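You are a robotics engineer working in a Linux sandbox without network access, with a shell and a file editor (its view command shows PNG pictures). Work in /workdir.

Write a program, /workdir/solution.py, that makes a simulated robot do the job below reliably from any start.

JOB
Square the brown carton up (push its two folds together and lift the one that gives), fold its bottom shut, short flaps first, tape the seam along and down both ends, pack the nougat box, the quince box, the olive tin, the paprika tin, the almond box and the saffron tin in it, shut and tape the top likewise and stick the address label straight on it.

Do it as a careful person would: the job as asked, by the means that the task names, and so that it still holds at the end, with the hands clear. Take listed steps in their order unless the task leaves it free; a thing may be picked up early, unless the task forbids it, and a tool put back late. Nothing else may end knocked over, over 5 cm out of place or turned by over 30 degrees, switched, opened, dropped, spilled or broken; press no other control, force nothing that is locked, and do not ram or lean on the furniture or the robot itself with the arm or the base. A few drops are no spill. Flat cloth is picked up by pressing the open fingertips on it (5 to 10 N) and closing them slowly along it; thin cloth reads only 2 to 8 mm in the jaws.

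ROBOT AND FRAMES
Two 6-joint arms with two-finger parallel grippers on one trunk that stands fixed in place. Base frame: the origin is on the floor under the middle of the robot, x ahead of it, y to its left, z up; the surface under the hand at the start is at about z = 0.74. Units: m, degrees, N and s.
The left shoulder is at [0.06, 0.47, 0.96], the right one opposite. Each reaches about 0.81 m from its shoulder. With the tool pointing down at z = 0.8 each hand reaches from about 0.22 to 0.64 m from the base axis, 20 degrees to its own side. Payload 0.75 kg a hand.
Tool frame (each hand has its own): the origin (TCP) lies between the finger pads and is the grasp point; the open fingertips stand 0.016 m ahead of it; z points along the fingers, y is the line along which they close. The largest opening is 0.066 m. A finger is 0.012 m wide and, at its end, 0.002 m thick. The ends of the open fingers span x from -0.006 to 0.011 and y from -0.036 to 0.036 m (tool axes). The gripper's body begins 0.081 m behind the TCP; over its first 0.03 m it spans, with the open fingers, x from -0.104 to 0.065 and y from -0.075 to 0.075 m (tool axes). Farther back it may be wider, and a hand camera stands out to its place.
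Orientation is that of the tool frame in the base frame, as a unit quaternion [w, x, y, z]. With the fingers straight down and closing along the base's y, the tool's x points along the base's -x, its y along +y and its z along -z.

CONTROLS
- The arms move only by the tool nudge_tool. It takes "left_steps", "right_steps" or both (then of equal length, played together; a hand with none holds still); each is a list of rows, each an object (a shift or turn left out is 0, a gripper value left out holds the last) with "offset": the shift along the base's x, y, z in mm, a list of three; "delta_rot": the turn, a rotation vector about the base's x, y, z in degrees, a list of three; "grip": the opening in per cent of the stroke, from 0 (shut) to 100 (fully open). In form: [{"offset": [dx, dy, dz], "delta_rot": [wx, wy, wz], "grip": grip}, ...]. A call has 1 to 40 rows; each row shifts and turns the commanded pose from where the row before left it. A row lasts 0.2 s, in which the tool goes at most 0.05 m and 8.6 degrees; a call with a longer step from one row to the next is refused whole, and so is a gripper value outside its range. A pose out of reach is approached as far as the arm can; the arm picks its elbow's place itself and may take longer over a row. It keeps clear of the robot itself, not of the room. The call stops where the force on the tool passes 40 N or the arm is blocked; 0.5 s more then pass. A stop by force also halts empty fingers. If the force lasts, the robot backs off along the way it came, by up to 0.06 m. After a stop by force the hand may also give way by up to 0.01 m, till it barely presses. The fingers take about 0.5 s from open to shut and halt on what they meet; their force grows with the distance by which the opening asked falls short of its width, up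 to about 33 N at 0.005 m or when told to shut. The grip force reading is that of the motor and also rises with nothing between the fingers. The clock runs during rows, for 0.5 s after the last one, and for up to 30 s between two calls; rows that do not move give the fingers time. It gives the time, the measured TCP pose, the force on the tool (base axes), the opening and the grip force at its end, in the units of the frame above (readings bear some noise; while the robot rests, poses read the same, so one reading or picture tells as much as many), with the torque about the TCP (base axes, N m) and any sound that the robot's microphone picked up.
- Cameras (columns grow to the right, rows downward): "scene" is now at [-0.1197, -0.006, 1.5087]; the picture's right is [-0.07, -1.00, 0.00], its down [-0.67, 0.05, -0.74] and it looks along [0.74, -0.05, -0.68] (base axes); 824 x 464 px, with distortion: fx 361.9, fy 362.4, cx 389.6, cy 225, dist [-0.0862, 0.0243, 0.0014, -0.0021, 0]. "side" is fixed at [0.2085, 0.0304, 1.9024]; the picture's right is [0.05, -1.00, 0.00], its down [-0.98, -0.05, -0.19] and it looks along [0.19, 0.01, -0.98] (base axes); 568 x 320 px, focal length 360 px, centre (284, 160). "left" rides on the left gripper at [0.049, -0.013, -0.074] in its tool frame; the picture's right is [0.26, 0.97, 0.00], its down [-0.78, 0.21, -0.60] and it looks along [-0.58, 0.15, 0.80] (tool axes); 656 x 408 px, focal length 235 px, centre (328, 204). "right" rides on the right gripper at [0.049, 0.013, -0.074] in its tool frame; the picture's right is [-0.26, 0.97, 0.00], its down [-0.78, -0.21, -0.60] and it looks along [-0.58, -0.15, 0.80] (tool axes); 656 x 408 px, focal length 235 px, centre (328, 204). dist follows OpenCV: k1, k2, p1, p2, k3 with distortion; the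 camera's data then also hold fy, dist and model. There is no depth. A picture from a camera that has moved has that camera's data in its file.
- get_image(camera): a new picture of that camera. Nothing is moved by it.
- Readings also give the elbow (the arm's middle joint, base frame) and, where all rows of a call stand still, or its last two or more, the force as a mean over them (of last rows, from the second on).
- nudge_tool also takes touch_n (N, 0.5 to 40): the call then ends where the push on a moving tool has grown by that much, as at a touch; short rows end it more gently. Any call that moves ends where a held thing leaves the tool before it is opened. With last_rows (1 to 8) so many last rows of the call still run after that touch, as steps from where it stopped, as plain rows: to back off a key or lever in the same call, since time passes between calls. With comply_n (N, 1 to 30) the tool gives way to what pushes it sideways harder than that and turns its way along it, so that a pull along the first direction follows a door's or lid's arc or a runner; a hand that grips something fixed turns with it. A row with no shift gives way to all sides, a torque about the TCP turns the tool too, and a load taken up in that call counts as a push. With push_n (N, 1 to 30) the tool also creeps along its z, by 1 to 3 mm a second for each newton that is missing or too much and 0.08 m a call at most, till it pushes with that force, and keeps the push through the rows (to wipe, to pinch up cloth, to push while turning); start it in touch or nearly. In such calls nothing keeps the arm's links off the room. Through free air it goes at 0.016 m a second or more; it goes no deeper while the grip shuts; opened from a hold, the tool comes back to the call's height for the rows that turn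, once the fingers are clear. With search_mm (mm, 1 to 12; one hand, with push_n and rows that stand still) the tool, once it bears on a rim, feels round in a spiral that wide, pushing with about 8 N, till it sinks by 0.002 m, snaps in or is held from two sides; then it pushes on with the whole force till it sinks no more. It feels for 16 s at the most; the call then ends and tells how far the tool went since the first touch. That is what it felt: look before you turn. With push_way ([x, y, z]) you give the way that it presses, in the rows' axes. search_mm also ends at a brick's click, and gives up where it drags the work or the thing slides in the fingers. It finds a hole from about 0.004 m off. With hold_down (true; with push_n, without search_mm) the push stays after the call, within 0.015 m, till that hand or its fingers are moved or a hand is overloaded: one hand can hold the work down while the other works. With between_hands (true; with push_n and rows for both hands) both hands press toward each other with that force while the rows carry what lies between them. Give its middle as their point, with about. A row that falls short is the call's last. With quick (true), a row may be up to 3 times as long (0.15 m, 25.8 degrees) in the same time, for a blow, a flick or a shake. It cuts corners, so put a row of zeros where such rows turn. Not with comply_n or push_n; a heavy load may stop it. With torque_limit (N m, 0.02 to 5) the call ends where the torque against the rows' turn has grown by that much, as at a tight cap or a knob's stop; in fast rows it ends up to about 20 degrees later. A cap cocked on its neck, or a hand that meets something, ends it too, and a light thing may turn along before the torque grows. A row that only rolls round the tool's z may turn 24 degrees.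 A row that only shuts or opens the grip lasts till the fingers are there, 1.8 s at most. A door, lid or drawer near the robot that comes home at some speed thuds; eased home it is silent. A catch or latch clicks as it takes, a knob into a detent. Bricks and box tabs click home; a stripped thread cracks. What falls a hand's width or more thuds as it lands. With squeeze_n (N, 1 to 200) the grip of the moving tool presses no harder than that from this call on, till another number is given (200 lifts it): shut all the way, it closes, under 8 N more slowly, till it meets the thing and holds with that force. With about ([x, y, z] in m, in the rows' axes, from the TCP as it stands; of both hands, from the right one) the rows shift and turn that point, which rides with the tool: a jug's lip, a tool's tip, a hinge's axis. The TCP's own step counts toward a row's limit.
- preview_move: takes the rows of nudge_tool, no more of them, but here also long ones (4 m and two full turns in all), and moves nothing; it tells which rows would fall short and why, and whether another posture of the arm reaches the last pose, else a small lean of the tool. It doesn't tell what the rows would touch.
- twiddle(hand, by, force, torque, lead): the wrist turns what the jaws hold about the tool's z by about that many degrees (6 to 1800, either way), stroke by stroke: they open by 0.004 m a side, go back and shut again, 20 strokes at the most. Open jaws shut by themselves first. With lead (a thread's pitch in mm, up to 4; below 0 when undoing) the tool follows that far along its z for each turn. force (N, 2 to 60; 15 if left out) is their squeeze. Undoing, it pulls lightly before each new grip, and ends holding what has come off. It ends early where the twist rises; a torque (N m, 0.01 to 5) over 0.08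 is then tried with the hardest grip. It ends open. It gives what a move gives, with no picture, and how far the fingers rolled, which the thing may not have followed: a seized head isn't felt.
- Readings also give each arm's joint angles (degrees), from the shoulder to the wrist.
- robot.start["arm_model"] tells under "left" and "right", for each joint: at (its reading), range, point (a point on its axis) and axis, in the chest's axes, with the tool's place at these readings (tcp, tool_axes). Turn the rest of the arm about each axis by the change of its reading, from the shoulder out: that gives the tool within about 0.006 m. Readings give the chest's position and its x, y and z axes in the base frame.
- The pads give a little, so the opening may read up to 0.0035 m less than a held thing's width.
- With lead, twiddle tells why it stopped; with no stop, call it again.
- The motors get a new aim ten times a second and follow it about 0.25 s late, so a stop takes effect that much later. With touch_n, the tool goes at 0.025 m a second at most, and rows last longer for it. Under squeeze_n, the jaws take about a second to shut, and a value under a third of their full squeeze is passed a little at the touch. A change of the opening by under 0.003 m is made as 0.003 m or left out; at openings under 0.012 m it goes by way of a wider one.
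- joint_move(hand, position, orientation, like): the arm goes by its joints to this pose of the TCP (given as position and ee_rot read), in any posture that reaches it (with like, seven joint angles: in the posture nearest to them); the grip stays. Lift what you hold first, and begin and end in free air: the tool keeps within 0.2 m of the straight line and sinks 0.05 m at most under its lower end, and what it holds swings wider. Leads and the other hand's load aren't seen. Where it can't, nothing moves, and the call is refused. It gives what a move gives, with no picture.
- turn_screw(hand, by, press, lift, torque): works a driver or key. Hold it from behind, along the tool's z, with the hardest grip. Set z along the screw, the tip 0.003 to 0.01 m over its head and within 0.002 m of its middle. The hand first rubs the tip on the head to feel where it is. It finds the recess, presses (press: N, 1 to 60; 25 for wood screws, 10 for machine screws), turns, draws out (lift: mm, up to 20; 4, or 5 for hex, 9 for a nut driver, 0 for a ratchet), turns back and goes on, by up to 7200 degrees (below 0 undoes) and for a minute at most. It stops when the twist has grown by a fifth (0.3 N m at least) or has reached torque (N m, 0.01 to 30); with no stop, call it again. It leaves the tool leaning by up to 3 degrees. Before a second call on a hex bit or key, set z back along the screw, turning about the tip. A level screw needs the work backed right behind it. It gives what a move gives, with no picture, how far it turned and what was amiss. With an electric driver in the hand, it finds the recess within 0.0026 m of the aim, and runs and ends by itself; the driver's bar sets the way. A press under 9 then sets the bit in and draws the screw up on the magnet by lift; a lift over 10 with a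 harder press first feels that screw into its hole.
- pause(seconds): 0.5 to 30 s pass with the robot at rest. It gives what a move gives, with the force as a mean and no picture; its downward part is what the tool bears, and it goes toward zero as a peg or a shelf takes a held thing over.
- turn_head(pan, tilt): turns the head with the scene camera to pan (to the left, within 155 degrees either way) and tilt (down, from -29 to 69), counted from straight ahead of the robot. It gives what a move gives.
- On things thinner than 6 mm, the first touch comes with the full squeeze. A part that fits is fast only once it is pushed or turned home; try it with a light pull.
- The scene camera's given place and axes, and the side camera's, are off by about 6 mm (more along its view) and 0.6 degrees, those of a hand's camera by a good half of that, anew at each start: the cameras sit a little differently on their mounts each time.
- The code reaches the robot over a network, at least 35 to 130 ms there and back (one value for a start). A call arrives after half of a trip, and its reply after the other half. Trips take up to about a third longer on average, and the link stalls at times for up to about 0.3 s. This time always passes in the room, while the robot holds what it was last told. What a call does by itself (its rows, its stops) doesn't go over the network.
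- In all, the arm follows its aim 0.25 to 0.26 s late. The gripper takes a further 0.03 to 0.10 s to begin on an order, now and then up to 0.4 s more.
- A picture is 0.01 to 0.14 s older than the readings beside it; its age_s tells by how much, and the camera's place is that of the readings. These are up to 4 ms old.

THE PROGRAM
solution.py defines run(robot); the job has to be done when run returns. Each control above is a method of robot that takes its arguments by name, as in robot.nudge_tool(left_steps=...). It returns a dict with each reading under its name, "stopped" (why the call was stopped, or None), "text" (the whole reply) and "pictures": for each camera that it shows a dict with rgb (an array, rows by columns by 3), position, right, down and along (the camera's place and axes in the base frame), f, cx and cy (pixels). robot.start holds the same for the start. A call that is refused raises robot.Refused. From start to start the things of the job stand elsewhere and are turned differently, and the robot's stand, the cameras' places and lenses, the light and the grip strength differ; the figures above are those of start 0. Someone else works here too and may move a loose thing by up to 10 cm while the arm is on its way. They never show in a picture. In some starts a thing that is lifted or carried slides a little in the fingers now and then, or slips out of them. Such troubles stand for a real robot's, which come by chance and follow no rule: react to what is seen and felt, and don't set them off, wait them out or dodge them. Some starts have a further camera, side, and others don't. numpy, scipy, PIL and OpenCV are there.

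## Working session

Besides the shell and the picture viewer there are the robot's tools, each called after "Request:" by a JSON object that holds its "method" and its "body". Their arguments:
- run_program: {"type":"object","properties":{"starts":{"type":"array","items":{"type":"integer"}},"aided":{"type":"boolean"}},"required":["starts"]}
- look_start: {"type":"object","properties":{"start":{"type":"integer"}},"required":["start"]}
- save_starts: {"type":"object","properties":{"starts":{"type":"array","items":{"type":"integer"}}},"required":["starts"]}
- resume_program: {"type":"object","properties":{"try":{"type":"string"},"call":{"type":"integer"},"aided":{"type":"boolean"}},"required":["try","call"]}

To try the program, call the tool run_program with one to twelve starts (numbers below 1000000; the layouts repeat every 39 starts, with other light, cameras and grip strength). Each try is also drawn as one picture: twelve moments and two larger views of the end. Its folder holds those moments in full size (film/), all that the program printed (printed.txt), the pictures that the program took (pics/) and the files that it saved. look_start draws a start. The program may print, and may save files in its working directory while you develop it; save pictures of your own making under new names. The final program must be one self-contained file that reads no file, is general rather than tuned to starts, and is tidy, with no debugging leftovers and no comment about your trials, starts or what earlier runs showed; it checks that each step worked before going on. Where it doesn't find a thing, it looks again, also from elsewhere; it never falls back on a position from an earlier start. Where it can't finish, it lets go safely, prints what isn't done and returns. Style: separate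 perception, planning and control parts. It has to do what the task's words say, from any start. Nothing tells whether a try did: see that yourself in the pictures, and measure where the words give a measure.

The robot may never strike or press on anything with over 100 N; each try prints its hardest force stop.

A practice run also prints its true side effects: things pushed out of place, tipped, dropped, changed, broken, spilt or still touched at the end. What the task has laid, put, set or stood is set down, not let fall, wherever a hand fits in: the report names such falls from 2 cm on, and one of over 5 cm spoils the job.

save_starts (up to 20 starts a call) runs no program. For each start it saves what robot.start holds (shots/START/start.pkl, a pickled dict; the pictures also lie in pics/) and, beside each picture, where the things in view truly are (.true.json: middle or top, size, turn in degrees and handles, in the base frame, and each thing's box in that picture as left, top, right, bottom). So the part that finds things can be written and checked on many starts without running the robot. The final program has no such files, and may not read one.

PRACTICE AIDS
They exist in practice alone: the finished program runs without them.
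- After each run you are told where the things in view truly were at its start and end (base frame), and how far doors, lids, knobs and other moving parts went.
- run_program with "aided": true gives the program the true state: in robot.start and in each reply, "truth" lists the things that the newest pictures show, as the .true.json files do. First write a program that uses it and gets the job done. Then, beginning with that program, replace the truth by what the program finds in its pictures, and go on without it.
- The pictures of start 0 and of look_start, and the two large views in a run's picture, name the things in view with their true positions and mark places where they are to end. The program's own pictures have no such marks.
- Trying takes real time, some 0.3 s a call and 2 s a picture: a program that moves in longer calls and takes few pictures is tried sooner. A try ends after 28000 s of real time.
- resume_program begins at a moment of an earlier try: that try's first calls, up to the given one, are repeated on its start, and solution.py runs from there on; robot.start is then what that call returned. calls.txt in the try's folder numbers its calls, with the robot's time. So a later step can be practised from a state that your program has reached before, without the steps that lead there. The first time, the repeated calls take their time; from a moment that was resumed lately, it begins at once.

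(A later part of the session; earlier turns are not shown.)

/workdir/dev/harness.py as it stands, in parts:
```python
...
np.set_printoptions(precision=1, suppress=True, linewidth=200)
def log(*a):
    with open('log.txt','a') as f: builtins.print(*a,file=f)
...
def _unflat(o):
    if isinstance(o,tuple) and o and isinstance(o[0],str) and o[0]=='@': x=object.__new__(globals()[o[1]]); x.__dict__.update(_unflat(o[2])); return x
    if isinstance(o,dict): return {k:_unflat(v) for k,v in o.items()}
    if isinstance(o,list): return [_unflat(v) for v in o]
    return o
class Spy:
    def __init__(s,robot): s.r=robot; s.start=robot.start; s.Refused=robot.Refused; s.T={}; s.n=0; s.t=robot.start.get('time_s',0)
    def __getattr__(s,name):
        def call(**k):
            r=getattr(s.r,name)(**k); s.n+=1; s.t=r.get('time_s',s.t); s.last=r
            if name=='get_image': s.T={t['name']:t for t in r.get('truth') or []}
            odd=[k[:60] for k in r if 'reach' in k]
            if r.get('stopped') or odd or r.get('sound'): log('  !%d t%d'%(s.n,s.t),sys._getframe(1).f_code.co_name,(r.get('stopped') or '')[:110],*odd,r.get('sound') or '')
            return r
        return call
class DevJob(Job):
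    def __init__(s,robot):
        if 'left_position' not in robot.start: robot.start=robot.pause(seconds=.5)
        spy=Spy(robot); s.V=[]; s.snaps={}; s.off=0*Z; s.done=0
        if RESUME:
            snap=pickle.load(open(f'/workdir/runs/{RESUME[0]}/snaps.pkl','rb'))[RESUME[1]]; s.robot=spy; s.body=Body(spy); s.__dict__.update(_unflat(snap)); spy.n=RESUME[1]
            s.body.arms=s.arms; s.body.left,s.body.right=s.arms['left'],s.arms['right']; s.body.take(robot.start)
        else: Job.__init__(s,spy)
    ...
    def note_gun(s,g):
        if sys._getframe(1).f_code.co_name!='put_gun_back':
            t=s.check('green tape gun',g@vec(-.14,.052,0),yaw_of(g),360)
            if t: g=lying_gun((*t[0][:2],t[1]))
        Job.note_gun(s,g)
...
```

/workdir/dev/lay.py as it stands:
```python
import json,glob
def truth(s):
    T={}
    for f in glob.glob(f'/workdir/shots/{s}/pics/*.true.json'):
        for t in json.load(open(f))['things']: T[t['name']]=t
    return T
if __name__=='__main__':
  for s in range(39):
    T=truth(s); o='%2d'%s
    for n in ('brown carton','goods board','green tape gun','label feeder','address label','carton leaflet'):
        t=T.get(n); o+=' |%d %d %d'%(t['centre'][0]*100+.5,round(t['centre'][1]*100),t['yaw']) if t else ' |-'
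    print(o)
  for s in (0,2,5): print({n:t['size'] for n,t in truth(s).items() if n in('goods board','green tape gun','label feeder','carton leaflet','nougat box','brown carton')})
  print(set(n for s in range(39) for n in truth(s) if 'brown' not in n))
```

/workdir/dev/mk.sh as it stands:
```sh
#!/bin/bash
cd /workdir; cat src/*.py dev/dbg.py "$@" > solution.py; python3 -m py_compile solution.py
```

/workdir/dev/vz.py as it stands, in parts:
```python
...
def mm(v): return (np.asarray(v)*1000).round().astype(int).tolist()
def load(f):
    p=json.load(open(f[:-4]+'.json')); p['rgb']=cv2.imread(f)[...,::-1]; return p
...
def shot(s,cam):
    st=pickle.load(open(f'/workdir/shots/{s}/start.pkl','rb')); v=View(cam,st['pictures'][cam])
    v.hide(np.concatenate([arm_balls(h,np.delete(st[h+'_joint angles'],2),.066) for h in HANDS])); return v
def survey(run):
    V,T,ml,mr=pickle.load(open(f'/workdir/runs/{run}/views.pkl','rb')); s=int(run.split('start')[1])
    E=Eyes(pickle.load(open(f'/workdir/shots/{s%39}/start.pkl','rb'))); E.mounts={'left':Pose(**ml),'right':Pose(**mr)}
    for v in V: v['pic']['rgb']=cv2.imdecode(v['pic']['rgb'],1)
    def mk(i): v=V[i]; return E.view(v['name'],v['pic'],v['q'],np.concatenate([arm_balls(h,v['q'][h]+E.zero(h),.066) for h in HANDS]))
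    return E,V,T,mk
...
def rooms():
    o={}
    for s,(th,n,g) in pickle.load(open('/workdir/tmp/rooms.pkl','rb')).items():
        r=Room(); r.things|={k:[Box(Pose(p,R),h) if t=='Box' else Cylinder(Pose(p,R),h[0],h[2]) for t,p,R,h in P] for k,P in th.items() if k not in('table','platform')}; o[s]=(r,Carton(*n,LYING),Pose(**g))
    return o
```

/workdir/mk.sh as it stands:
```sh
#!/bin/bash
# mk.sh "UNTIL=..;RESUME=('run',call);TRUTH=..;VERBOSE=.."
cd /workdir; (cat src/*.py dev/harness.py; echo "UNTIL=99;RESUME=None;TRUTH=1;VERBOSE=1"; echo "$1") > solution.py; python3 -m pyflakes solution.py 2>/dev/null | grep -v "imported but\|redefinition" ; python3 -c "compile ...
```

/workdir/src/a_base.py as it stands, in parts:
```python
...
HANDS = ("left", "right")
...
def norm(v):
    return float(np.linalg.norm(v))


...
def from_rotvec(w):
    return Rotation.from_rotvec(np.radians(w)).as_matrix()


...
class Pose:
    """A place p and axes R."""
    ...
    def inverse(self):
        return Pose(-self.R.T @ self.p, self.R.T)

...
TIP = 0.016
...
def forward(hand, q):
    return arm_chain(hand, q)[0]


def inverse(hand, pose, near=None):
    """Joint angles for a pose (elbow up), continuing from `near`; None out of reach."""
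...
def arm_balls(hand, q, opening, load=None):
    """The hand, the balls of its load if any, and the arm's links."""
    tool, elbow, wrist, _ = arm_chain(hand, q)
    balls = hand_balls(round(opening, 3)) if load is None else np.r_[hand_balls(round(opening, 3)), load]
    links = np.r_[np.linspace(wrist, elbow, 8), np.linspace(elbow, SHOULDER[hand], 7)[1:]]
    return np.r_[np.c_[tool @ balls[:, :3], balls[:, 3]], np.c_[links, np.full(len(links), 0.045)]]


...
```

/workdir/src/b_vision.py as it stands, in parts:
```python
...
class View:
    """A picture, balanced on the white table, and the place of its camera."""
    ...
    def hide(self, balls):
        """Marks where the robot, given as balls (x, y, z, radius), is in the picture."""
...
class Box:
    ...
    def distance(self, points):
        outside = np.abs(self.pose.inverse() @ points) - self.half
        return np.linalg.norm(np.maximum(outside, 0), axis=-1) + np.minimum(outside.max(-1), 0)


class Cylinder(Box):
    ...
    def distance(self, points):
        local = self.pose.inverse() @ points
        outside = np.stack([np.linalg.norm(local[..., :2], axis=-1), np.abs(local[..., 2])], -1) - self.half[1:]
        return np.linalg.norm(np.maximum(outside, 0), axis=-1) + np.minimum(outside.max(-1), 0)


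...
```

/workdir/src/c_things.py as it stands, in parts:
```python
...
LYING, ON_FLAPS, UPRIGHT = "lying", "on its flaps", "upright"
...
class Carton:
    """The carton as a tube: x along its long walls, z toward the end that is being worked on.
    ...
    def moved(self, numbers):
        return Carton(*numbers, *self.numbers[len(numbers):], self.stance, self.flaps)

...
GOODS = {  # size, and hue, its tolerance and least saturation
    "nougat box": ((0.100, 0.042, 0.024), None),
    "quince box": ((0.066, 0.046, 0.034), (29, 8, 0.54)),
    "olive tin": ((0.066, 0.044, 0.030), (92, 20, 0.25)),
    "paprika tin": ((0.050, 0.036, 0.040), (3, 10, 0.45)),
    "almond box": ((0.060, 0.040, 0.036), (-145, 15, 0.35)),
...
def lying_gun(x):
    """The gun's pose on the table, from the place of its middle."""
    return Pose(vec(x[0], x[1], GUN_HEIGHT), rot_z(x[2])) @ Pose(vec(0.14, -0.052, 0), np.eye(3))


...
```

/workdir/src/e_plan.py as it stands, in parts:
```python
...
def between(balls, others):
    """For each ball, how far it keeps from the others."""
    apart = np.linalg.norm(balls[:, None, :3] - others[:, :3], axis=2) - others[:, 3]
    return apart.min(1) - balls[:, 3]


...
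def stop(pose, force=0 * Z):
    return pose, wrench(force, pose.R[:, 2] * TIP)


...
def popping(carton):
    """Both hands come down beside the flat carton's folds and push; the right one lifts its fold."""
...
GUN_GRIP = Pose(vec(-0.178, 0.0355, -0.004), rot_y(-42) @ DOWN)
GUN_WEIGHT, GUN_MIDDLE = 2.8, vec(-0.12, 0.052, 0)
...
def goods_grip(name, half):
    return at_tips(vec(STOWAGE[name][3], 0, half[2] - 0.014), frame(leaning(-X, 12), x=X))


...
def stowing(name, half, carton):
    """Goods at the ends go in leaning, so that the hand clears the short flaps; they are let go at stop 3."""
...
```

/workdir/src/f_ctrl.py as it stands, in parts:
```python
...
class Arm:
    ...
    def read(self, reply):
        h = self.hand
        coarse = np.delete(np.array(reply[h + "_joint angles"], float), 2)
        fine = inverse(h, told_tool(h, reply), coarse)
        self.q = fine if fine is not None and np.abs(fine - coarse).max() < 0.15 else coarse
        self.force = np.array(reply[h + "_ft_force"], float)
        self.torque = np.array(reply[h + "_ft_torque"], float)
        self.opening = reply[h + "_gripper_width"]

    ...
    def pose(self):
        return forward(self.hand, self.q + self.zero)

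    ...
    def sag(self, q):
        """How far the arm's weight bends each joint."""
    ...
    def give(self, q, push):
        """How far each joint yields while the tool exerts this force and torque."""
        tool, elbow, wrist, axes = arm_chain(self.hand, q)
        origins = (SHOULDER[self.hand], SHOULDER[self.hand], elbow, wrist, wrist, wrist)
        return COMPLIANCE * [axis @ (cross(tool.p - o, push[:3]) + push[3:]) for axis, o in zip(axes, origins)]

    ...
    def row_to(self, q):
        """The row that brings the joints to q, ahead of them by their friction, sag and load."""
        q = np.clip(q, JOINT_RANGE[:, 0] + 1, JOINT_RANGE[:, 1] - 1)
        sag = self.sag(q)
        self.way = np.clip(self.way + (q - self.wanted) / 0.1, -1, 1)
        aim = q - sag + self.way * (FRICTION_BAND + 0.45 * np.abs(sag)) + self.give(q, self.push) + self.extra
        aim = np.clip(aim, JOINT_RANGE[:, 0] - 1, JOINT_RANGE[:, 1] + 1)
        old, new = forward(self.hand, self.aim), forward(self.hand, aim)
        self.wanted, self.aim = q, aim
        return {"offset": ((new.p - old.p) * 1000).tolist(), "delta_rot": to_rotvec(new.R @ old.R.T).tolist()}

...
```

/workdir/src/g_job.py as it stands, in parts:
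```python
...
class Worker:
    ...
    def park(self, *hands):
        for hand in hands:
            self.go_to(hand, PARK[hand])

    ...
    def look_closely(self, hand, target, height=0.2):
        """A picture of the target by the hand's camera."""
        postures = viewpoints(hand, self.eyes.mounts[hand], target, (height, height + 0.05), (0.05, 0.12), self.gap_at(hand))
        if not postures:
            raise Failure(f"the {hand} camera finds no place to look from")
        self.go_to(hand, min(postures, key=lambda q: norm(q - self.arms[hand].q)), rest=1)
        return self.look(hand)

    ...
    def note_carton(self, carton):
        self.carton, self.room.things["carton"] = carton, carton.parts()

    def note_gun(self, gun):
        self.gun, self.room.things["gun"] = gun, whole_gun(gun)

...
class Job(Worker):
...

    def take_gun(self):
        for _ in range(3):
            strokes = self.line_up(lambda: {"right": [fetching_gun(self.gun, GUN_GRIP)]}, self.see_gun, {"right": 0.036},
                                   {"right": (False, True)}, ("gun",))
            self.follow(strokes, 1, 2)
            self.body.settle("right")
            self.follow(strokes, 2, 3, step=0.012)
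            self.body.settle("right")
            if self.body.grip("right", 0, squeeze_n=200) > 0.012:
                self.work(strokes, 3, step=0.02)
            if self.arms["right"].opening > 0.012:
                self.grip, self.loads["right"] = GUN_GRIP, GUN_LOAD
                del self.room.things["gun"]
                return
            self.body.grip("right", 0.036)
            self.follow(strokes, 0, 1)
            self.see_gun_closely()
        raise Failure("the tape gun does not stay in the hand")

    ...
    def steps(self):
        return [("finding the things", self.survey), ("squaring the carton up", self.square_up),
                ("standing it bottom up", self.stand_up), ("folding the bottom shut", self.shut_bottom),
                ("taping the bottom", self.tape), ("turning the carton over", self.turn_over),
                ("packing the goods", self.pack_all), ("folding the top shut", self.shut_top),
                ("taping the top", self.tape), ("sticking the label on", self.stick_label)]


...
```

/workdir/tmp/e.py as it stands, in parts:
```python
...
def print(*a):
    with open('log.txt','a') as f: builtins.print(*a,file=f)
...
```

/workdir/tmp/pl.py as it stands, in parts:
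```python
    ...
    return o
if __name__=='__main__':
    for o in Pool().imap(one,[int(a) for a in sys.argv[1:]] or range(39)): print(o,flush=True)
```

```bash
cd /workdir && cat > dev/dry.py <<'E'
"""kinematic dry run of the whole job without vision: dry.py STARTS"""
from vz import *
import vz,traceback
from multiprocessing import Pool
class Refused(Exception): pass
class Rb:
    Refused=Refused
    def __init__(s,n):
        s.start=st=pickle.load(open(f'/workdir/shots/{n}/start.pkl','rb')); s.t=0; s.w={h:.066 for h in HANDS}; s.n=0; s.job=None; s.worst={}
        s.q={h:np.delete(st[h+'_joint angles'],2) for h in HANDS}; s.P={h:forward(h,s.q[h]) for h in HANDS}
    def reply(s):
        r={'stopped':None,'time_s':s.t}; s.n+=1
        for h,q in s.q.items():
            P=forward(h,q); r|={h+'_position':P.p,h+'_ee_rot':np.roll(Rotation.from_matrix(P.R).as_quat(),1),h+'_joint angles':np.insert(q,2,0),h+'_ft_force':[0,0,0],h+'_ft_torque':[0,0,0],h+'_gripper_width':s.w[h]}
        return r
    def nudge_tool(s,left_steps=None,right_steps=None,**k):
        f=sys._getframe(1); names=[]
        while f: names.append(f.f_code.co_name); f=f.f_back
        step=[n for n in names if hasattr(Job,n) and not hasattr(Worker,n)][:1]+['go']*('go_to' in names)
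        if left_steps and right_steps: assert len(left_steps)==len(right_steps)
        for i in range(len(left_steps or right_steps)):
            for h,rows in (('left',left_steps),('right',right_steps)):
                if not rows: continue
                r=rows[i]; d=np.array(r.get('offset',[0,0,0]))/1000; w=np.array(r.get('delta_rot',[0,0,0.])); assert norm(d)<=.05 and norm(w)<=8.6 and len(rows)<=40
                s.P[h]=Pose(s.P[h].p+d,from_rotvec(w)@s.P[h].R); q=inverse(h,s.P[h],s.q[h])
                if q is not None: s.q[h]=q
                if 'grip' in r: s.w[h]=max(r['grip']*.00066,{'take_gun':.022,'pack':s.job.wide}.get(step[0],0) if r['grip']==0 else 0)
            B={h:arm_balls(h,s.q[h]+s.job.arms[h].sag(s.q[h]),s.w[h],s.job.loads[h]) for h in HANDS}
            G={'arms':between(*B.values()).min()}
            for h,rows in (('left',left_steps),('right',right_steps)):
                if rows: G|={h[0]+'-'+n:min((p.distance(B[h][(0 if 'go' in step else 16):,:3])-B[h][(0 if 'go' in step else 16):,3]).min() for p in P) for n,P in s.job.room.things.items()}
            for n,g in G.items():
                if g<s.worst.get((*step,n),-.004): s.worst[(*step,n)]=g
        s.t+=.6+.2*len(left_steps or right_steps); return s.reply()
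    def joint_move(s,hand,position,orientation,like):
        s.q[hand]=np.delete(like,2); s.P[hand]=forward(hand,s.q[hand]); s.t+=3; return s.reply()
    def pause(s,seconds): s.t+=seconds; return s.reply()
class Dry(Job):
    wide=0
    def survey(s):
        s.room,c,g=s.given; s.note_carton(c.moved((*c.numbers[:2],c.yaw-180*(c.yaw>90)))); T=truth(s.n); t=T.get('green tape gun')
        s.note_gun(lying_gun((*t['centre'][:2],t['yaw'])) if t else g); s.gun_home=s.gun; s.grip=GUN_GRIP; s.label=s.room.things['feeder'][0]; s.goods={n:s.room.things[n][0] for n in GOODS}; s.park(*HANDS)
    def look(s,name=None): pass
    def see_carton(s,*a,**k): return 0
    see_lying_carton=see_gun=see_gun_in_hand=see_carton
    def see_goods(s,n): s.wide=2*s.goods[n].half[1]; return 0
    def see_gun_closely(s): s.look_closely('right',s.gun@GUN_MIDDLE,.24)
    def see_feeder(s): s.look_closely('right',s.label.pose.p,.2)
exec(open('/workdir/dev/dry_extra.py').read())
def one(n):
    r=Rb(n); j=r.job=Dry(r); j.n=n; j.given=rooms()[n]; t0=time.process_time(); o=''
    try:
        for name,f in j.steps(): f()
    except Failure as e: o=f'FAIL {name} {[f.name for f in traceback.extract_tb(e.__traceback__)][2:5]}: {e}'
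    return '%d: t%d n%d cpu%d %s '%(n,r.t,r.n,time.process_time()-t0,o)+'; '.join(' '.join(k)+' %d'%(g*1000) for k,g in r.worst.items() if g<LIM and k not in SKIP)
LIM=-.004; SKIP=[]
if __name__=='__main__':
    A=[int(a) for a in sys.argv[1:]] or range(39)
    if len(A)>1: SKIP=list(eval(open('/workdir/tmp/skip.txt').read()))
    for o in (Pool().imap(one,A) if len(A)>1 else map(one,A)): print(o,flush=True)
E
touch dev/dry_extra.py; echo "[]" > tmp/skip.txt; export PYTHONPATH=dev:$PYTHONPATH OMP_NUM_THREADS=1; python3 dev/dry.py 17
```

```text
17: t710 n339 cpu6  stand_up r-platform -7; fold_short_flaps l-carton -27; fold_short_flaps r-carton -22; shut_long_flaps l-carton -25; shut_long_flaps r-carton -22; take_gun r-gun -8; tape r-carton -35; pin arms -24; tape arms -16; put_gun_back go r-carton -13; put_gun_back r-table -38; turn_over l-platform -4; turn_over r-carton -27; turn_over l-table -14; pack l-table -27; pack l-carton -17
```

```bash
cd /workdir && cat > /tmp/dbg1.py <<'E'
from vz import *
for n in GOODS:
    h=np.array(GOODS[n][0])/2; c=Carton(.38,-.02,32,90,UPRIGHT); S=stowing(n,h,c); q=inverse('left',S[3][0])
    L=np.array([[*(goods_grip(n, h).inverse() @ (X * side * (h[0] - h[1]))), norm(h[1:])] for side in (-1, 1)])
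    B=arm_balls('left',q,2*h[1],L); z=B[:,2]-B[:,3]-.74; print(n,z.argmin(),mm(z.min()),mm(S[3][0].p),q.round())
E
export PYTHONPATH=dev:$PYTHONPATH; python3 /tmp/dbg1.py; python3 -c "
from vz import *
r=rooms()[17][0]
for n in GOODS: print(n,mm(r.things[n][0].half))"
```

```text
nougat box 25 5 [424, 6, 783] [ 57.  52.  63. -21.  54.   8.]
quince box 25 -4 [387, -31, 784] [57. 54. 58.  0. 56. -1.]
olive tin 25 6 [330, -36, 789] [ 56.  49.  69.  22.  53. -12.]
paprika tin 25 1 [364, 6, 790] [57. 44. 75.  0. 48. -2.]
almond box 25 33 [389, -34, 820] [57. 52. 55.  0. 62. -1.]
saffron tin 25 39 [362, 9, 814] [57. 41. 76.  0. 51. -2.]
nougat box [50, 21, 12]
quince box [33, 23, 17]
olive tin [33, 22, 15]
paprika tin [25, 18, 20]
almond box [30, 20, 18]
saffron tin [21, 17, 12]
```

```bash
cd /workdir && ./mk.sh "UNTIL=4"
```

```text
(no output)
```

Request:
{"method": "run_program", "body": {"starts": [17,3], "aided": true}}

```text
start 17: the program ran to its end; ended at 266 s after 123 calls; force stops 3, the hardest at 43 N; side effects: parcel back bottom is still touched; parcel front bottom is still touched; picture: runs/072_start17/film.png
truly, at the start (base frame, m): brown carton middle [0.406, 0.068, 0.742], turned -90.0 degrees; nougat box middle [0.415, 0.449, 0.762], turned 79.0 degrees; brown carton inside top [0.363, 0.068, 0.813], turned -90.0 degrees; quince box middle [0.484, 0.383, 0.767], turned 79.0 degrees; olive tin middle [0.503, 0.485, 0.765], turned 79.0 degrees; paprika tin middle [0.56, 0.358, 0.77], turned 79.0 degrees; almond box middle [0.582, 0.469, 0.768], turned 79.0 degrees; saffron tin middle [0.634, 0.401, 0.762], turned 79.0 degrees; address label middle [0.437, -0.415, 0.815], turned -90.0 degrees; brown carton back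 bottom flap middle [0.322, -0.072, 0.751], turned to 0.0 degrees (shut 90.0, open 0.0); brown carton front bottom flap middle [0.322, 0.068, 0.742], turned to 0.0 degrees (shut 90.0, open 0.0); brown carton left bottom flap middle [0.326, 0.103, 0.748], turned to 0.0 degrees (shut 90.0, open 0.0); brown carton back wall middle [0.405, -0.072, 0.751], turned to 178.0 degrees (shut 90.0, open 0.0); brown carton left wall middle [0.406, 0.103, 0.748], turned to 2.0 degrees (shut 90.0, open 0.0); goods board middle [0.513, 0.43, 0.745], turned 79.0 degrees; brown carton back top flap middle [0.489, -0.072, 0.751], turned to 0.0 degrees (shut 90.0, open 0.0)
truly, at the end (base frame, m): brown carton middle [0.314, -0.034, 0.859], turned -123.0 degrees; nougat box middle [0.415, 0.449, 0.762], turned 79.0 degrees; brown carton inside top [0.375, -0.073, 0.901], turned -123.0 degrees; quince box middle [0.484, 0.383, 0.767], turned 79.0 degrees; olive tin middle [0.503, 0.485, 0.765], turned 79.0 degrees; paprika tin middle [0.56, 0.358, 0.77], turned 79.0 degrees; almond box middle [0.582, 0.469, 0.768], turned 79.0 degrees; saffron tin middle [0.634, 0.401, 0.762], turned 79.0 degrees; address label middle [0.437, -0.415, 0.815], turned -90.0 degrees; brown carton back bottom flap middle [0.433, -0.112, 0.943], turned to 2.8 degrees (shut 90.0, open 0.0); brown carton front bottom flap middle [0.32, -0.038, 0.942], turned to 11.4 degrees (shut 90.0, open 0.0); brown carton back wall middle [0.435, -0.112, 0.859], turned to 90.0 degrees (shut 90.0, open 0.0); brown carton right bottom flap middle [0.335, -0.133, 0.911], turned to 76.5 degrees (shut 90.0, open 0.0); brown carton left bottom flap middle [0.414, -0.013, 0.912], turned to 74.9 degrees (shut 90.0, open 0.0);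 brown carton left wall middle [0.433, 0.016, 0.859], turned to 90.0 degrees (shut 90.0, open 0.0); brown carton right wall middle [0.316, -0.163, 0.859], turned to 90.0 degrees (shut 90.0, open 0.0)
truly, parts that move: brown carton back bottom flap turns from 90 (shut) to 0 (open) degrees: 0 at the start, -8.2 to 4.3 on the way, 2.8 at the end; brown carton front bottom flap turns from 90 (shut) to 0 (open) degrees: 0 at the start, -1 to 11.4 on the way, 11.4 at the end; brown carton left bottom flap turns from 90 (shut) to 0 (open) degrees: 0 at the start, 0 to 125.5 on the way, 74.9 at the end; brown carton back wall turns from 90 (shut) to 0 (open) degrees: 178 at the start, 45 to 178 on the way, 90 at the end; brown carton left wall turns from 90 (shut) to 0 (open) degrees: 2 at the start, 2 to 135 on the way, 90 at the end; brown carton back top flap turns from 90 (shut) to 0 (open) degrees: 0 at the start, 0 to 6.5 on the way, 6.5 at the end; brown carton front top flap turns from 90 (shut) to 0 (open) degrees: 0 at the start, 0 to 1.5 on the way, 1.5 at the end; brown carton left top flap turns from 90 (shut) to 0 (open) degrees: 0 at the start, 0 to 0 on the way, 0 at the end

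start 3: the program ran to its end; ended at 407 s after 170 calls; force stops 8, the hardest at 41 N; side effects: none; picture: runs/072_start3/film.png
truly, at the start (base frame, m): brown carton middle [0.348, -0.019, 0.742], turned -118.0 degrees; nougat box middle [0.568, 0.365, 0.762], turned -76.0 degrees; brown carton inside top [0.311, 0.001, 0.813], turned -118.0 degrees; quince box middle [0.478, 0.396, 0.767], turned -76.0 degrees; olive tin middle [0.503, 0.295, 0.765], turned -76.0 degrees; paprika tin middle [0.398, 0.386, 0.77], turned -76.0 degrees; almond box middle [0.425, 0.276, 0.768], turned -76.0 degrees; saffron tin middle [0.35, 0.316, 0.762], turned -76.0 degrees; address label middle [0.33, -0.521, 0.815], turned -75.0 degrees; goods board middle [0.471, 0.341, 0.745], turned -76.0 degrees; brown carton left wall middle [0.364, 0.012, 0.748], turned to 2.0 degrees (shut 90.0, open 0.0); brown carton left top flap middle [0.435, -0.026, 0.748], turned to 0.0 degrees (shut 90.0, open 0.0); brown carton front top flap middle [0.421, -0.059, 0.742], turned to 0.0 degrees (shut 90.0, open 0.0); brown carton back wall middle [0.281, -0.142, 0.751], turned to 178.0 degrees (shut 90.0, open 0.0); brown carton left bottom flap middle [0.294, 0.05, 0.748], turned to 0.0 degrees (shut 90.0, open 0.0); brown carton front bottom flap middle [0.274, 0.021, 0.742], turned to 0.0 degrees (shut 90.0, open 0.0)
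truly, at the end (base frame, m): nougat box middle [0.568, 0.365, 0.762], turned -76.0 degrees; brown carton inside top [0.367, 0.035, 0.813], turned -75.0 degrees; quince box middle [0.478, 0.396, 0.767], turned -76.0 degrees; olive tin middle [0.503, 0.295, 0.765], turned -76.0 degrees; paprika tin middle [0.398, 0.386, 0.77], turned -76.0 degrees; almond box middle [0.425, 0.276, 0.768], turned -76.0 degrees; saffron tin middle [0.35, 0.316, 0.762], turned -76.0 degrees; address label middle [0.33, -0.521, 0.815], turned -75.0 degrees; label feeder middle [0.367, -0.51, 0.777], turned -75.0 degrees; green tape gun middle [0.379, -0.318, 0.769], turned 10.0 degrees; goods board middle [0.471, 0.341, 0.745], turned -76.0 degrees
truly, parts that move: brown carton left wall turns from 90 (shut) to 0 (open) degrees: 2 at the start, 2 to 2 on the way, 2 at the end; brown carton left top flap turns from 90 (shut) to 0 (open) degrees: 0 at the start, 0 to 0.1 on the way, 0.1 at the end; brown carton front top flap turns from 90 (shut) to 0 (open) degrees: 0 at the start, 0 to 0.2 on the way, 0.1 at the end; brown carton back wall turns from 90 (shut) to 0 (open) degrees: 178 at the start, 178 to 178 on the way, 178 at the end; brown carton left bottom flap turns from 90 (shut) to 0 (open) degrees: 0 at the start, -0.2 to 0.1 on the way, -0.2 at the end; brown carton front bottom flap turns from 90 (shut) to 0 (open) degrees: 0 at the start, 0 to 0.5 on the way, 0.5 at the end; brown carton back top flap turns from 90 (shut) to 0 (open) degrees: 0 at the start, 0 to 0.2 on the way, 0.2 at the end; brown carton back bottom flap turns from 90 (shut) to 0 (open) degrees: 0 at the start, 0 to 0.3 on the way, 0.3 at the end
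```

```bash
cd /workdir; cut -c1-190 runs/072_start17/log.txt; cut -c1-190 runs/072_start3/log.txt | head -40
```

```text
== finding the things call 0 t0
  nougat box 42 !!VISION [9, 1, 0] -1 tilt 0
  quince box 46 !!VISION [6, -2, 0] -10 tilt 0
  olive tin 46 !!VISION [10, -2, 0] 9 tilt 0
  paprika tin 46 !!VISION [8, 0, 0] -30 tilt 0
  almond box 46 !!VISION [12, 0, 0] -17 tilt 0
  saffron tin 46 !!VISION [2, -2, 0] -43 tilt 0
  address label 46 !!VISION [-10, 1, 1] -3 tilt 0
== squaring the carton up call 50 t102
  line_up 53 ly [405, -2] y-90 c2.0  d [3, -2] -0.4 -1.0
  t113 lay_ready l:[403, 132, 767] sh[-1, 0, -2] F[3, -5, 2] w0.0 r:[410, -54, 771] sh[-7, 2, -6] F[-1, -6, 12] w0.0
  lay_ready 57 ly [403, 42] y-88 c2.0  d [3, -1] -0.4 -0.2
  line_up 60 ly [403, 42] y-88 c2.0  d [3, -2] -0.7 -0.5
  t129 pop_open l:[405, 228, 759] sh[-3, -17, 0] F[-14, 17, 18] w64.2 r:[413, -139, 761] sh[-4, 10, 3] F[-2, -7, 2] w65.8
  t131 pop_open l:[406, 228, 759] sh[-3, -23, -1] F[-17, 23, 22] w63.7 r:[418, -137, 791] sh[-9, 16, 3] F[0, -10, -2] w65.8
  t132 pop_open l:[406, 227, 759] sh[-4, -25, -1] F[-18, 25, 25] w63.4 r:[420, -136, 800] sh[-10, 19, 5] F[0, -10, -2] w65.8
  !69 t133 send stopped in row 2 (left hand): the force on the tool passed its limit at 40 N (the readings are from after the  
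  t133 pop_open l:[405, 227, 759] sh[0, 0, 0] F[-5, 1, 9] w64.7 r:[421, -136, 804] sh[0, 0, 0] F[0, -1, 2] w65.8
  !70 t135 send stopped in row 7 (left hand): the force on the tool passed its limit at 42 N (the readings are from after the  
  t135 pop_open l:[406, 227, 759] sh[0, 0, 0] F[-4, 3, 8] w64.7 r:[423, -135, 816] sh[0, 0, 0] F[0, -1, 1] w65.8
  !71 t137 send stopped in row 8 (left hand): the force on the tool passed its limit at 43 N (the readings are from after the  
  t137 pop_open l:[406, 227, 759] sh[0, 0, 0] F[-5, 2, 8] w64.7 r:[425, -134, 825] sh[0, 0, 0] F[0, -2, 1] w65.8
  t139 pop_open l:[410, 224, 759] sh[-7, -18, 2] F[-5, 15, 17] w63.7 r:[420, -134, 846] sh[-11, 19, 6] F[3, -7, 2] w65.8
  t143 overbend l:[407, 124, 841] sh[-3, -12, 8] F[-3, 11, -1] w63.2 r:[418, -59, 878] sh[-10, 11, 3] F[-2, -12, 4] w65.8
  t160 overbend l:[402, 227, 759] sh[0, 1, 2] F[2, 0, 2] w63.2 r:[407, -138, 867] sh[2, 0, 3] F[3, 2, -1] w65.8
  lying 79 ly [392, 51] y-88 c90.1  d [2, -2] -0.5 -0.5
== standing it bottom up call 79 t170
  line_up 81 ly [392, 51] y-88 c90.1  d [1, -2] -0.8 -0.3
  t180 stand_up r:[297, 26, 899] sh[-3, 1, -2] F[0, 2, -2] w2.6
  t185 stand_up r:[464, -22, 962] sh[-2, 2, -2] F[-4, -4, 0] w2.3
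  stand_up 88 on [391, 2] y-89 c86.4 [0, 0, 0, -1] d [4, -3] -1.2 -0.0
== folding the bottom shut call 88 t190
  line_up 91 on [391, 3] y-89 c86.4 [0, 0, 0, 0] !!VISION on [395, -1] y-90 c85.4 [2, 1, 2, -2]
  t207 fold_short_flaps l:[388, 87, 907] sh[1, 4, 2] F[1, -7, 6] w30.2 r:[390, -83, 908] sh[3, -2, 1] F[0, 6, 6] w30.4
  t218 fold_short_flaps l:[388, 92, 936] sh[1, 2, 0] F[3, -4, 0] w29.9 r:[392, -90, 937] sh[1, 0, -1] F[2, 4, 0] w30.4
  fold_short_flaps 102 on [387, 4] y-89 c87.2 [77, 1, 75, -3] d [2, -3] 0.1 -0.8
  line_up 104 on [387, 4] y91 c87.2 [75, -1, 77, -1] d [3, -2] -0.2 -0.6
  t237 shift_to l:[337, 35, 966] sh[-2, -2, 0] F[-3, 5, -2] w2.3
  shift_to 111 on [372, -21] y33 c87.1 [73, -3, 76, -1] d [0, -3] -1.0 0.9
  line_up 114 on [371, -21] y33 c87.1 [75, -1, 76, -1] d [0, -3] -1.1 1.0
  !118 t261 send stopped in row 17 (right hand): the arm was blocked (hand on something outside); the commanded pose is now the 
  t261 shut_long_flaps l:[344, 17, 944] sh[0, 0, 0] F[-1, 1, 0] w0.0 r:[449, -115, 942] sh[0, 0, 0] F[1, -4, -2] w0.0
  <lambda> 121 on [377, -52] y43 c89.8 [75, 4, 76, 2] !!VISION on [379, -54] y42 c90.5 [90, 7, 90, 90]
  <lambda> 123 on [374, -73] y57 c90.0 [75, 11, 76, 3] d [0, -2] -1.4 1.5
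Traceback (most recent call last):
  File "solution.py", line 2066, in shut_bottom
    self.shut_long_flaps()
    
  File "solution.py", line 2078, in shut_long_flaps
    strokes = self.line_up(lambda: {"left": [spanning(self.carton)]}, lambda: self.see_carton({LEFT: (-20, 90)}),
  File "solution.py", line 1790, in line_up
    chosen = {h: self.approach(h, strokes, openings[h], (flips or {}).get(h, (False,)), (*ways, *but))
                 
  File "solution.py", line 1779, in approach
    raise Failure(f"the {hand} hand has no room to work")
<run_path>.Failure: the left hand has no room to work

cpu 9
== finding the things call 0 t0
  nougat box 41 !!VISION [11, 1, 0] 0 tilt 0
  quince box 41 !!VISION [10, 1, 0] 2 tilt 0
  olive tin 41 !!VISION [15, 2, 0] 9 tilt 0
  paprika tin 41 !!VISION [10, 2, 0] 7 tilt 0
  almond box 41 !!VISION [11, -1, 0] 8 tilt 0
  saffron tin 41 !!VISION [9, 1, 0] 14 tilt 0
  green tape gun 41 !!VISION [9, 0, 0] 0 tilt 0
  green tape gun 47 !!VISION [-120, -63, 0] -179 tilt 0
== squaring the carton up call 49 t96
  line_up 52 ly [314, -80] y-118 c2.0  !!VISION ly [323, -82] y-118 c1.7 
  t110 lay_ready l:[360, 91, 767] sh[1, -1, 0] F[1, -4, 4] w0.0 r:[407, -89, 769] sh[-2, 0, -3] F[-8, -7, 12] w0.0
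  lay_ready 56 ly [380, 5] y-89 c2.0  !!VISION ly [389, 5] y-90 c2.4 
  line_up 59 ly [380, 5] y-89 c2.0  !!VISION ly [389, 5] y-90 c2.3 
  t125 pop_open l:[385, 194, 759] sh[-6, -19, -1] F[-13, 20, 20] w64.0 r:[384, -171, 762] sh[-2, 6, 2] F[-2, -5, 1] w65.7
  !65 t127 send stopped in row 7 (left hand): the force on the tool passed its limit at 40 N (the readings are from after the  
  t127 pop_open l:[384, 194, 760] sh[0, 0, 0] F[-4, 1, 7] w64.8 r:[389, -169, 791] sh[0, 0, 0] F[1, 0, 1] w65.7
  t129 pop_open l:[388, 190, 760] sh[-10, -23, -1] F[-14, 23, 25] w63.8 r:[379, -153, 802] sh[3, 1, 3] F[-1, 1, -2] w65.8
  t131 pop_open l:[379, 171, 760] sh[-1, 1, 1] F[-1, 0, 2] w65.8 r:[379, -150, 846] sh[3, 1, 5] F[2, 2, -1] w65.8
  t135 overbend l:[380, 80, 847] sh[-1, -2, 2] F[-1, 2, 2] w65.8 r:[380, -83, 877] sh[1, 0, 4] F[-2, -1, 1] w65.8
  t152 overbend l:[376, 189, 760] sh[2, 5, 2] F[1, -4, 4] w65.8 r:[379, -174, 866] sh[3, 1, 4] F[2, 1, -1] w65.8
  lying 74 ly [387, -15] y-83 c2.0 
  line_up 77 ly [379, -15] y-83 c2.0  !!VISION ly [388, -15] y-83 c1.8 
  t178 pop_open l:[362, 174, 760] sh[-3, -19, -1] F[-17, 25, 27] w64.0 r:[401, -189, 762] sh[-3, 6, 2] F[-3, -4, 1] w65.7
  !84 t179 send stopped in row 2 (left hand): the force on the tool passed its limit at 40 N (the readings are from after the  
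  t179 pop_open l:[360, 174, 759] sh[0, 0, 0] F[-2, 2, 7] w65.3 r:[402, -189, 765] sh[0, 0, 0] F[0, -2, 0] w65.7
  !85 t181 send stopped in row 8 (left hand): the force on the tool passed its limit at 40 N (the readings are from after the  
  t181 pop_open l:[361, 173, 759] sh[0, 0, 0] F[-2, 2, 6] w65.3 r:[397, -175, 792] sh[0, 0, 0] F[0, 0, 2] w65.8
  t183 pop_open l:[360, 150, 761] sh[-1, 0, -1] F[0, -1, 3] w65.8 r:[395, -170, 846] sh[2, 2, 5] F[2, 2, -1] w65.8
  t188 overbend l:[372, 59, 847] sh[-2, -2, 2] F[-2, 2, 2] w66.0 r:[388, -104, 876] sh[1, 2, 5] F[-4, -2, 0] w65.8
  t204 overbend l:[357, 173, 763] sh[0, 0, -1] F[3, -2, -2] w66.0 r:[398, -195, 865] sh[1, 3, 6] F[3, 2, -1] w65.8
  lying 93 ly [388, -32] y-83 c2.0 
  line_up 96 ly [379, -31] y-83 c2.0  !!VISION ly [388, -32] y-83 c2.0 
  t227 lay_ready l:[402, 94, 767] sh[-1, -2, -1] F[2, -4, 6] w0.0 r:[406, -92, 769] sh[-1, 0, -2] F[-5, -7, 12] w0.0
  lay_ready 100 ly [401, 1] y-80 c2.0  !!VISION ly [410, 1] y-80 c2.5 
  line_up 103 ly [401, 1] y-80 c2.0  !!VISION ly [410, 1] y-80 c1.9 
  t243 pop_open l:[372, 188, 760] sh[-2, -19, -1] F[-16, 24, 26] w64.0 r:[434, -172, 763] sh[-3, 6, 2] F[-3, -4, 1] w65.8
  !110 t244 send stopped in row 3 (left hand): the force on the tool passed its limit at 41 N (the readings are from after the  
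  t244 pop_open l:[371, 188, 760] sh[0, 0, 0] F[-3, 1, 8] w65.0 r:[436, -171, 772] sh[0, 0, 0] F[0, 1, 0] w65.8
  !111 t246 send stopped in row 7 (left hand): the force on the tool passed its limit at 40 N (the readings are from after the  
```

```bash
cd /workdir && cat >> dev/vz.py <<'E'
exec(open('/workdir/dev/harness.py').read().split('class Spy')[0].replace("def log(","def _log("))
def views(run):
    V=pickle.load(open(f'/workdir/runs/{run}/views.pkl','rb'))
    for v in V: v.update(_unflat({k:v[k] for k in('pose','tools','carton','gun','label','goods','grip')}))
    return V
def mkview(v):
    w=View(v['name'],dict(v['pic'],rgb=cv2.imdecode(v['pic']['rgb'],1))); w.pose=v['pose']; w.hide(v['balls']); return w
E
cat > /tmp/dbg1.py <<'E'
from vz import *
for r in ('072_start17','072_start3'):
  for v in views(r):
    if v['name']=='scene' and v['n']<80: print(v['n'],v['by'][:2],[n[13:] for n in v['T'] if 'brown' in n])
c=Carton(.4,.0,-90,2,LYING); a=object.__new__(Arm)
for h,s in popping(c).items():
    a.hand=h; P=s[3][0]; q=inverse(h,P)
    for F in (c.u*10*(1 if h=='left' else -1),-Z*10):
        P2=forward(h,q+a.give(q,stop(P,F)[1])); print(h,q.round(),F,mm(P2@(Z*TIP)-P@(Z*TIP)))
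E
export PYTHONPATH=dev:$PYTHONPATH; python3 /tmp/dbg1.py
```

```text
4 ['survey', 'run'] ['', 'inside']
41 ['survey', 'run'] ['inside']
42 ['survey', 'run'] ['inside']
53 ['see_carton', 'see_carton'] ['inside', 'back wall', 'left wall', 'right wall', 'back top flap', 'right top flap', 'left top flap', 'left bottom flap', 'back bottom flap']
57 ['see_carton', 'see_carton'] ['inside', 'left wall', 'back wall', 'right wall', 'left top flap', 'back bottom flap', 'right bottom flap', 'left bottom flap', 'back top flap']
60 ['see_carton', 'see_carton'] ['inside', 'left wall', 'right wall', 'left top flap', 'left bottom flap', 'right top flap', 'back wall', 'right bottom flap']
79 ['see_lying_carton', 'see_lying_carton'] ['', 'inside', 'left bottom flap', 'left wall', 'left top flap']
4 ['survey', 'run'] ['', 'inside', 'back top flap']
40 ['survey', 'run'] ['inside', 'back top flap']
41 ['survey', 'run'] ['inside', 'back top flap']
52 ['see_carton', 'see_carton'] ['inside', 'back wall', 'left wall', 'back top flap', 'right top flap', 'left bottom flap', 'front bottom flap', 'left top flap', 'back bottom flap']
56 ['see_carton', 'see_carton'] ['inside', 'back wall', 'left wall', 'left bottom flap', 'right top flap', 'back top flap', 'front bottom flap', 'back bottom flap', 'left top flap']
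59 ['see_carton', 'see_carton'] ['inside', 'left wall', 'left bottom flap', 'left top flap', 'back wall', 'right top flap', 'back bottom flap', 'front bottom flap']
74 ['see_lying_carton', 'see_lying_carton'] ['inside']
77 ['see_carton', 'see_carton'] ['inside', 'left wall', 'left top flap', 'left bottom flap', 'right top flap', 'back wall', 'back top flap', 'back bottom flap']
left [ 33.  33. 107.  27.  33. -79.] [  0. -10.   0.] [-9, -22, 6]
left [ 33.  33. 107.  27.  33. -79.] [ -0.  -0. -10.] [-8, 6, -11]
right [ 31.  32. 109.  33.  33. -86.] [-0. 10. -0.] [-9, 21, 5]
right [ 31.  32. 109.  33.  33. -86.] [ -0.  -0. -10.] [-8, -5, -11]
```

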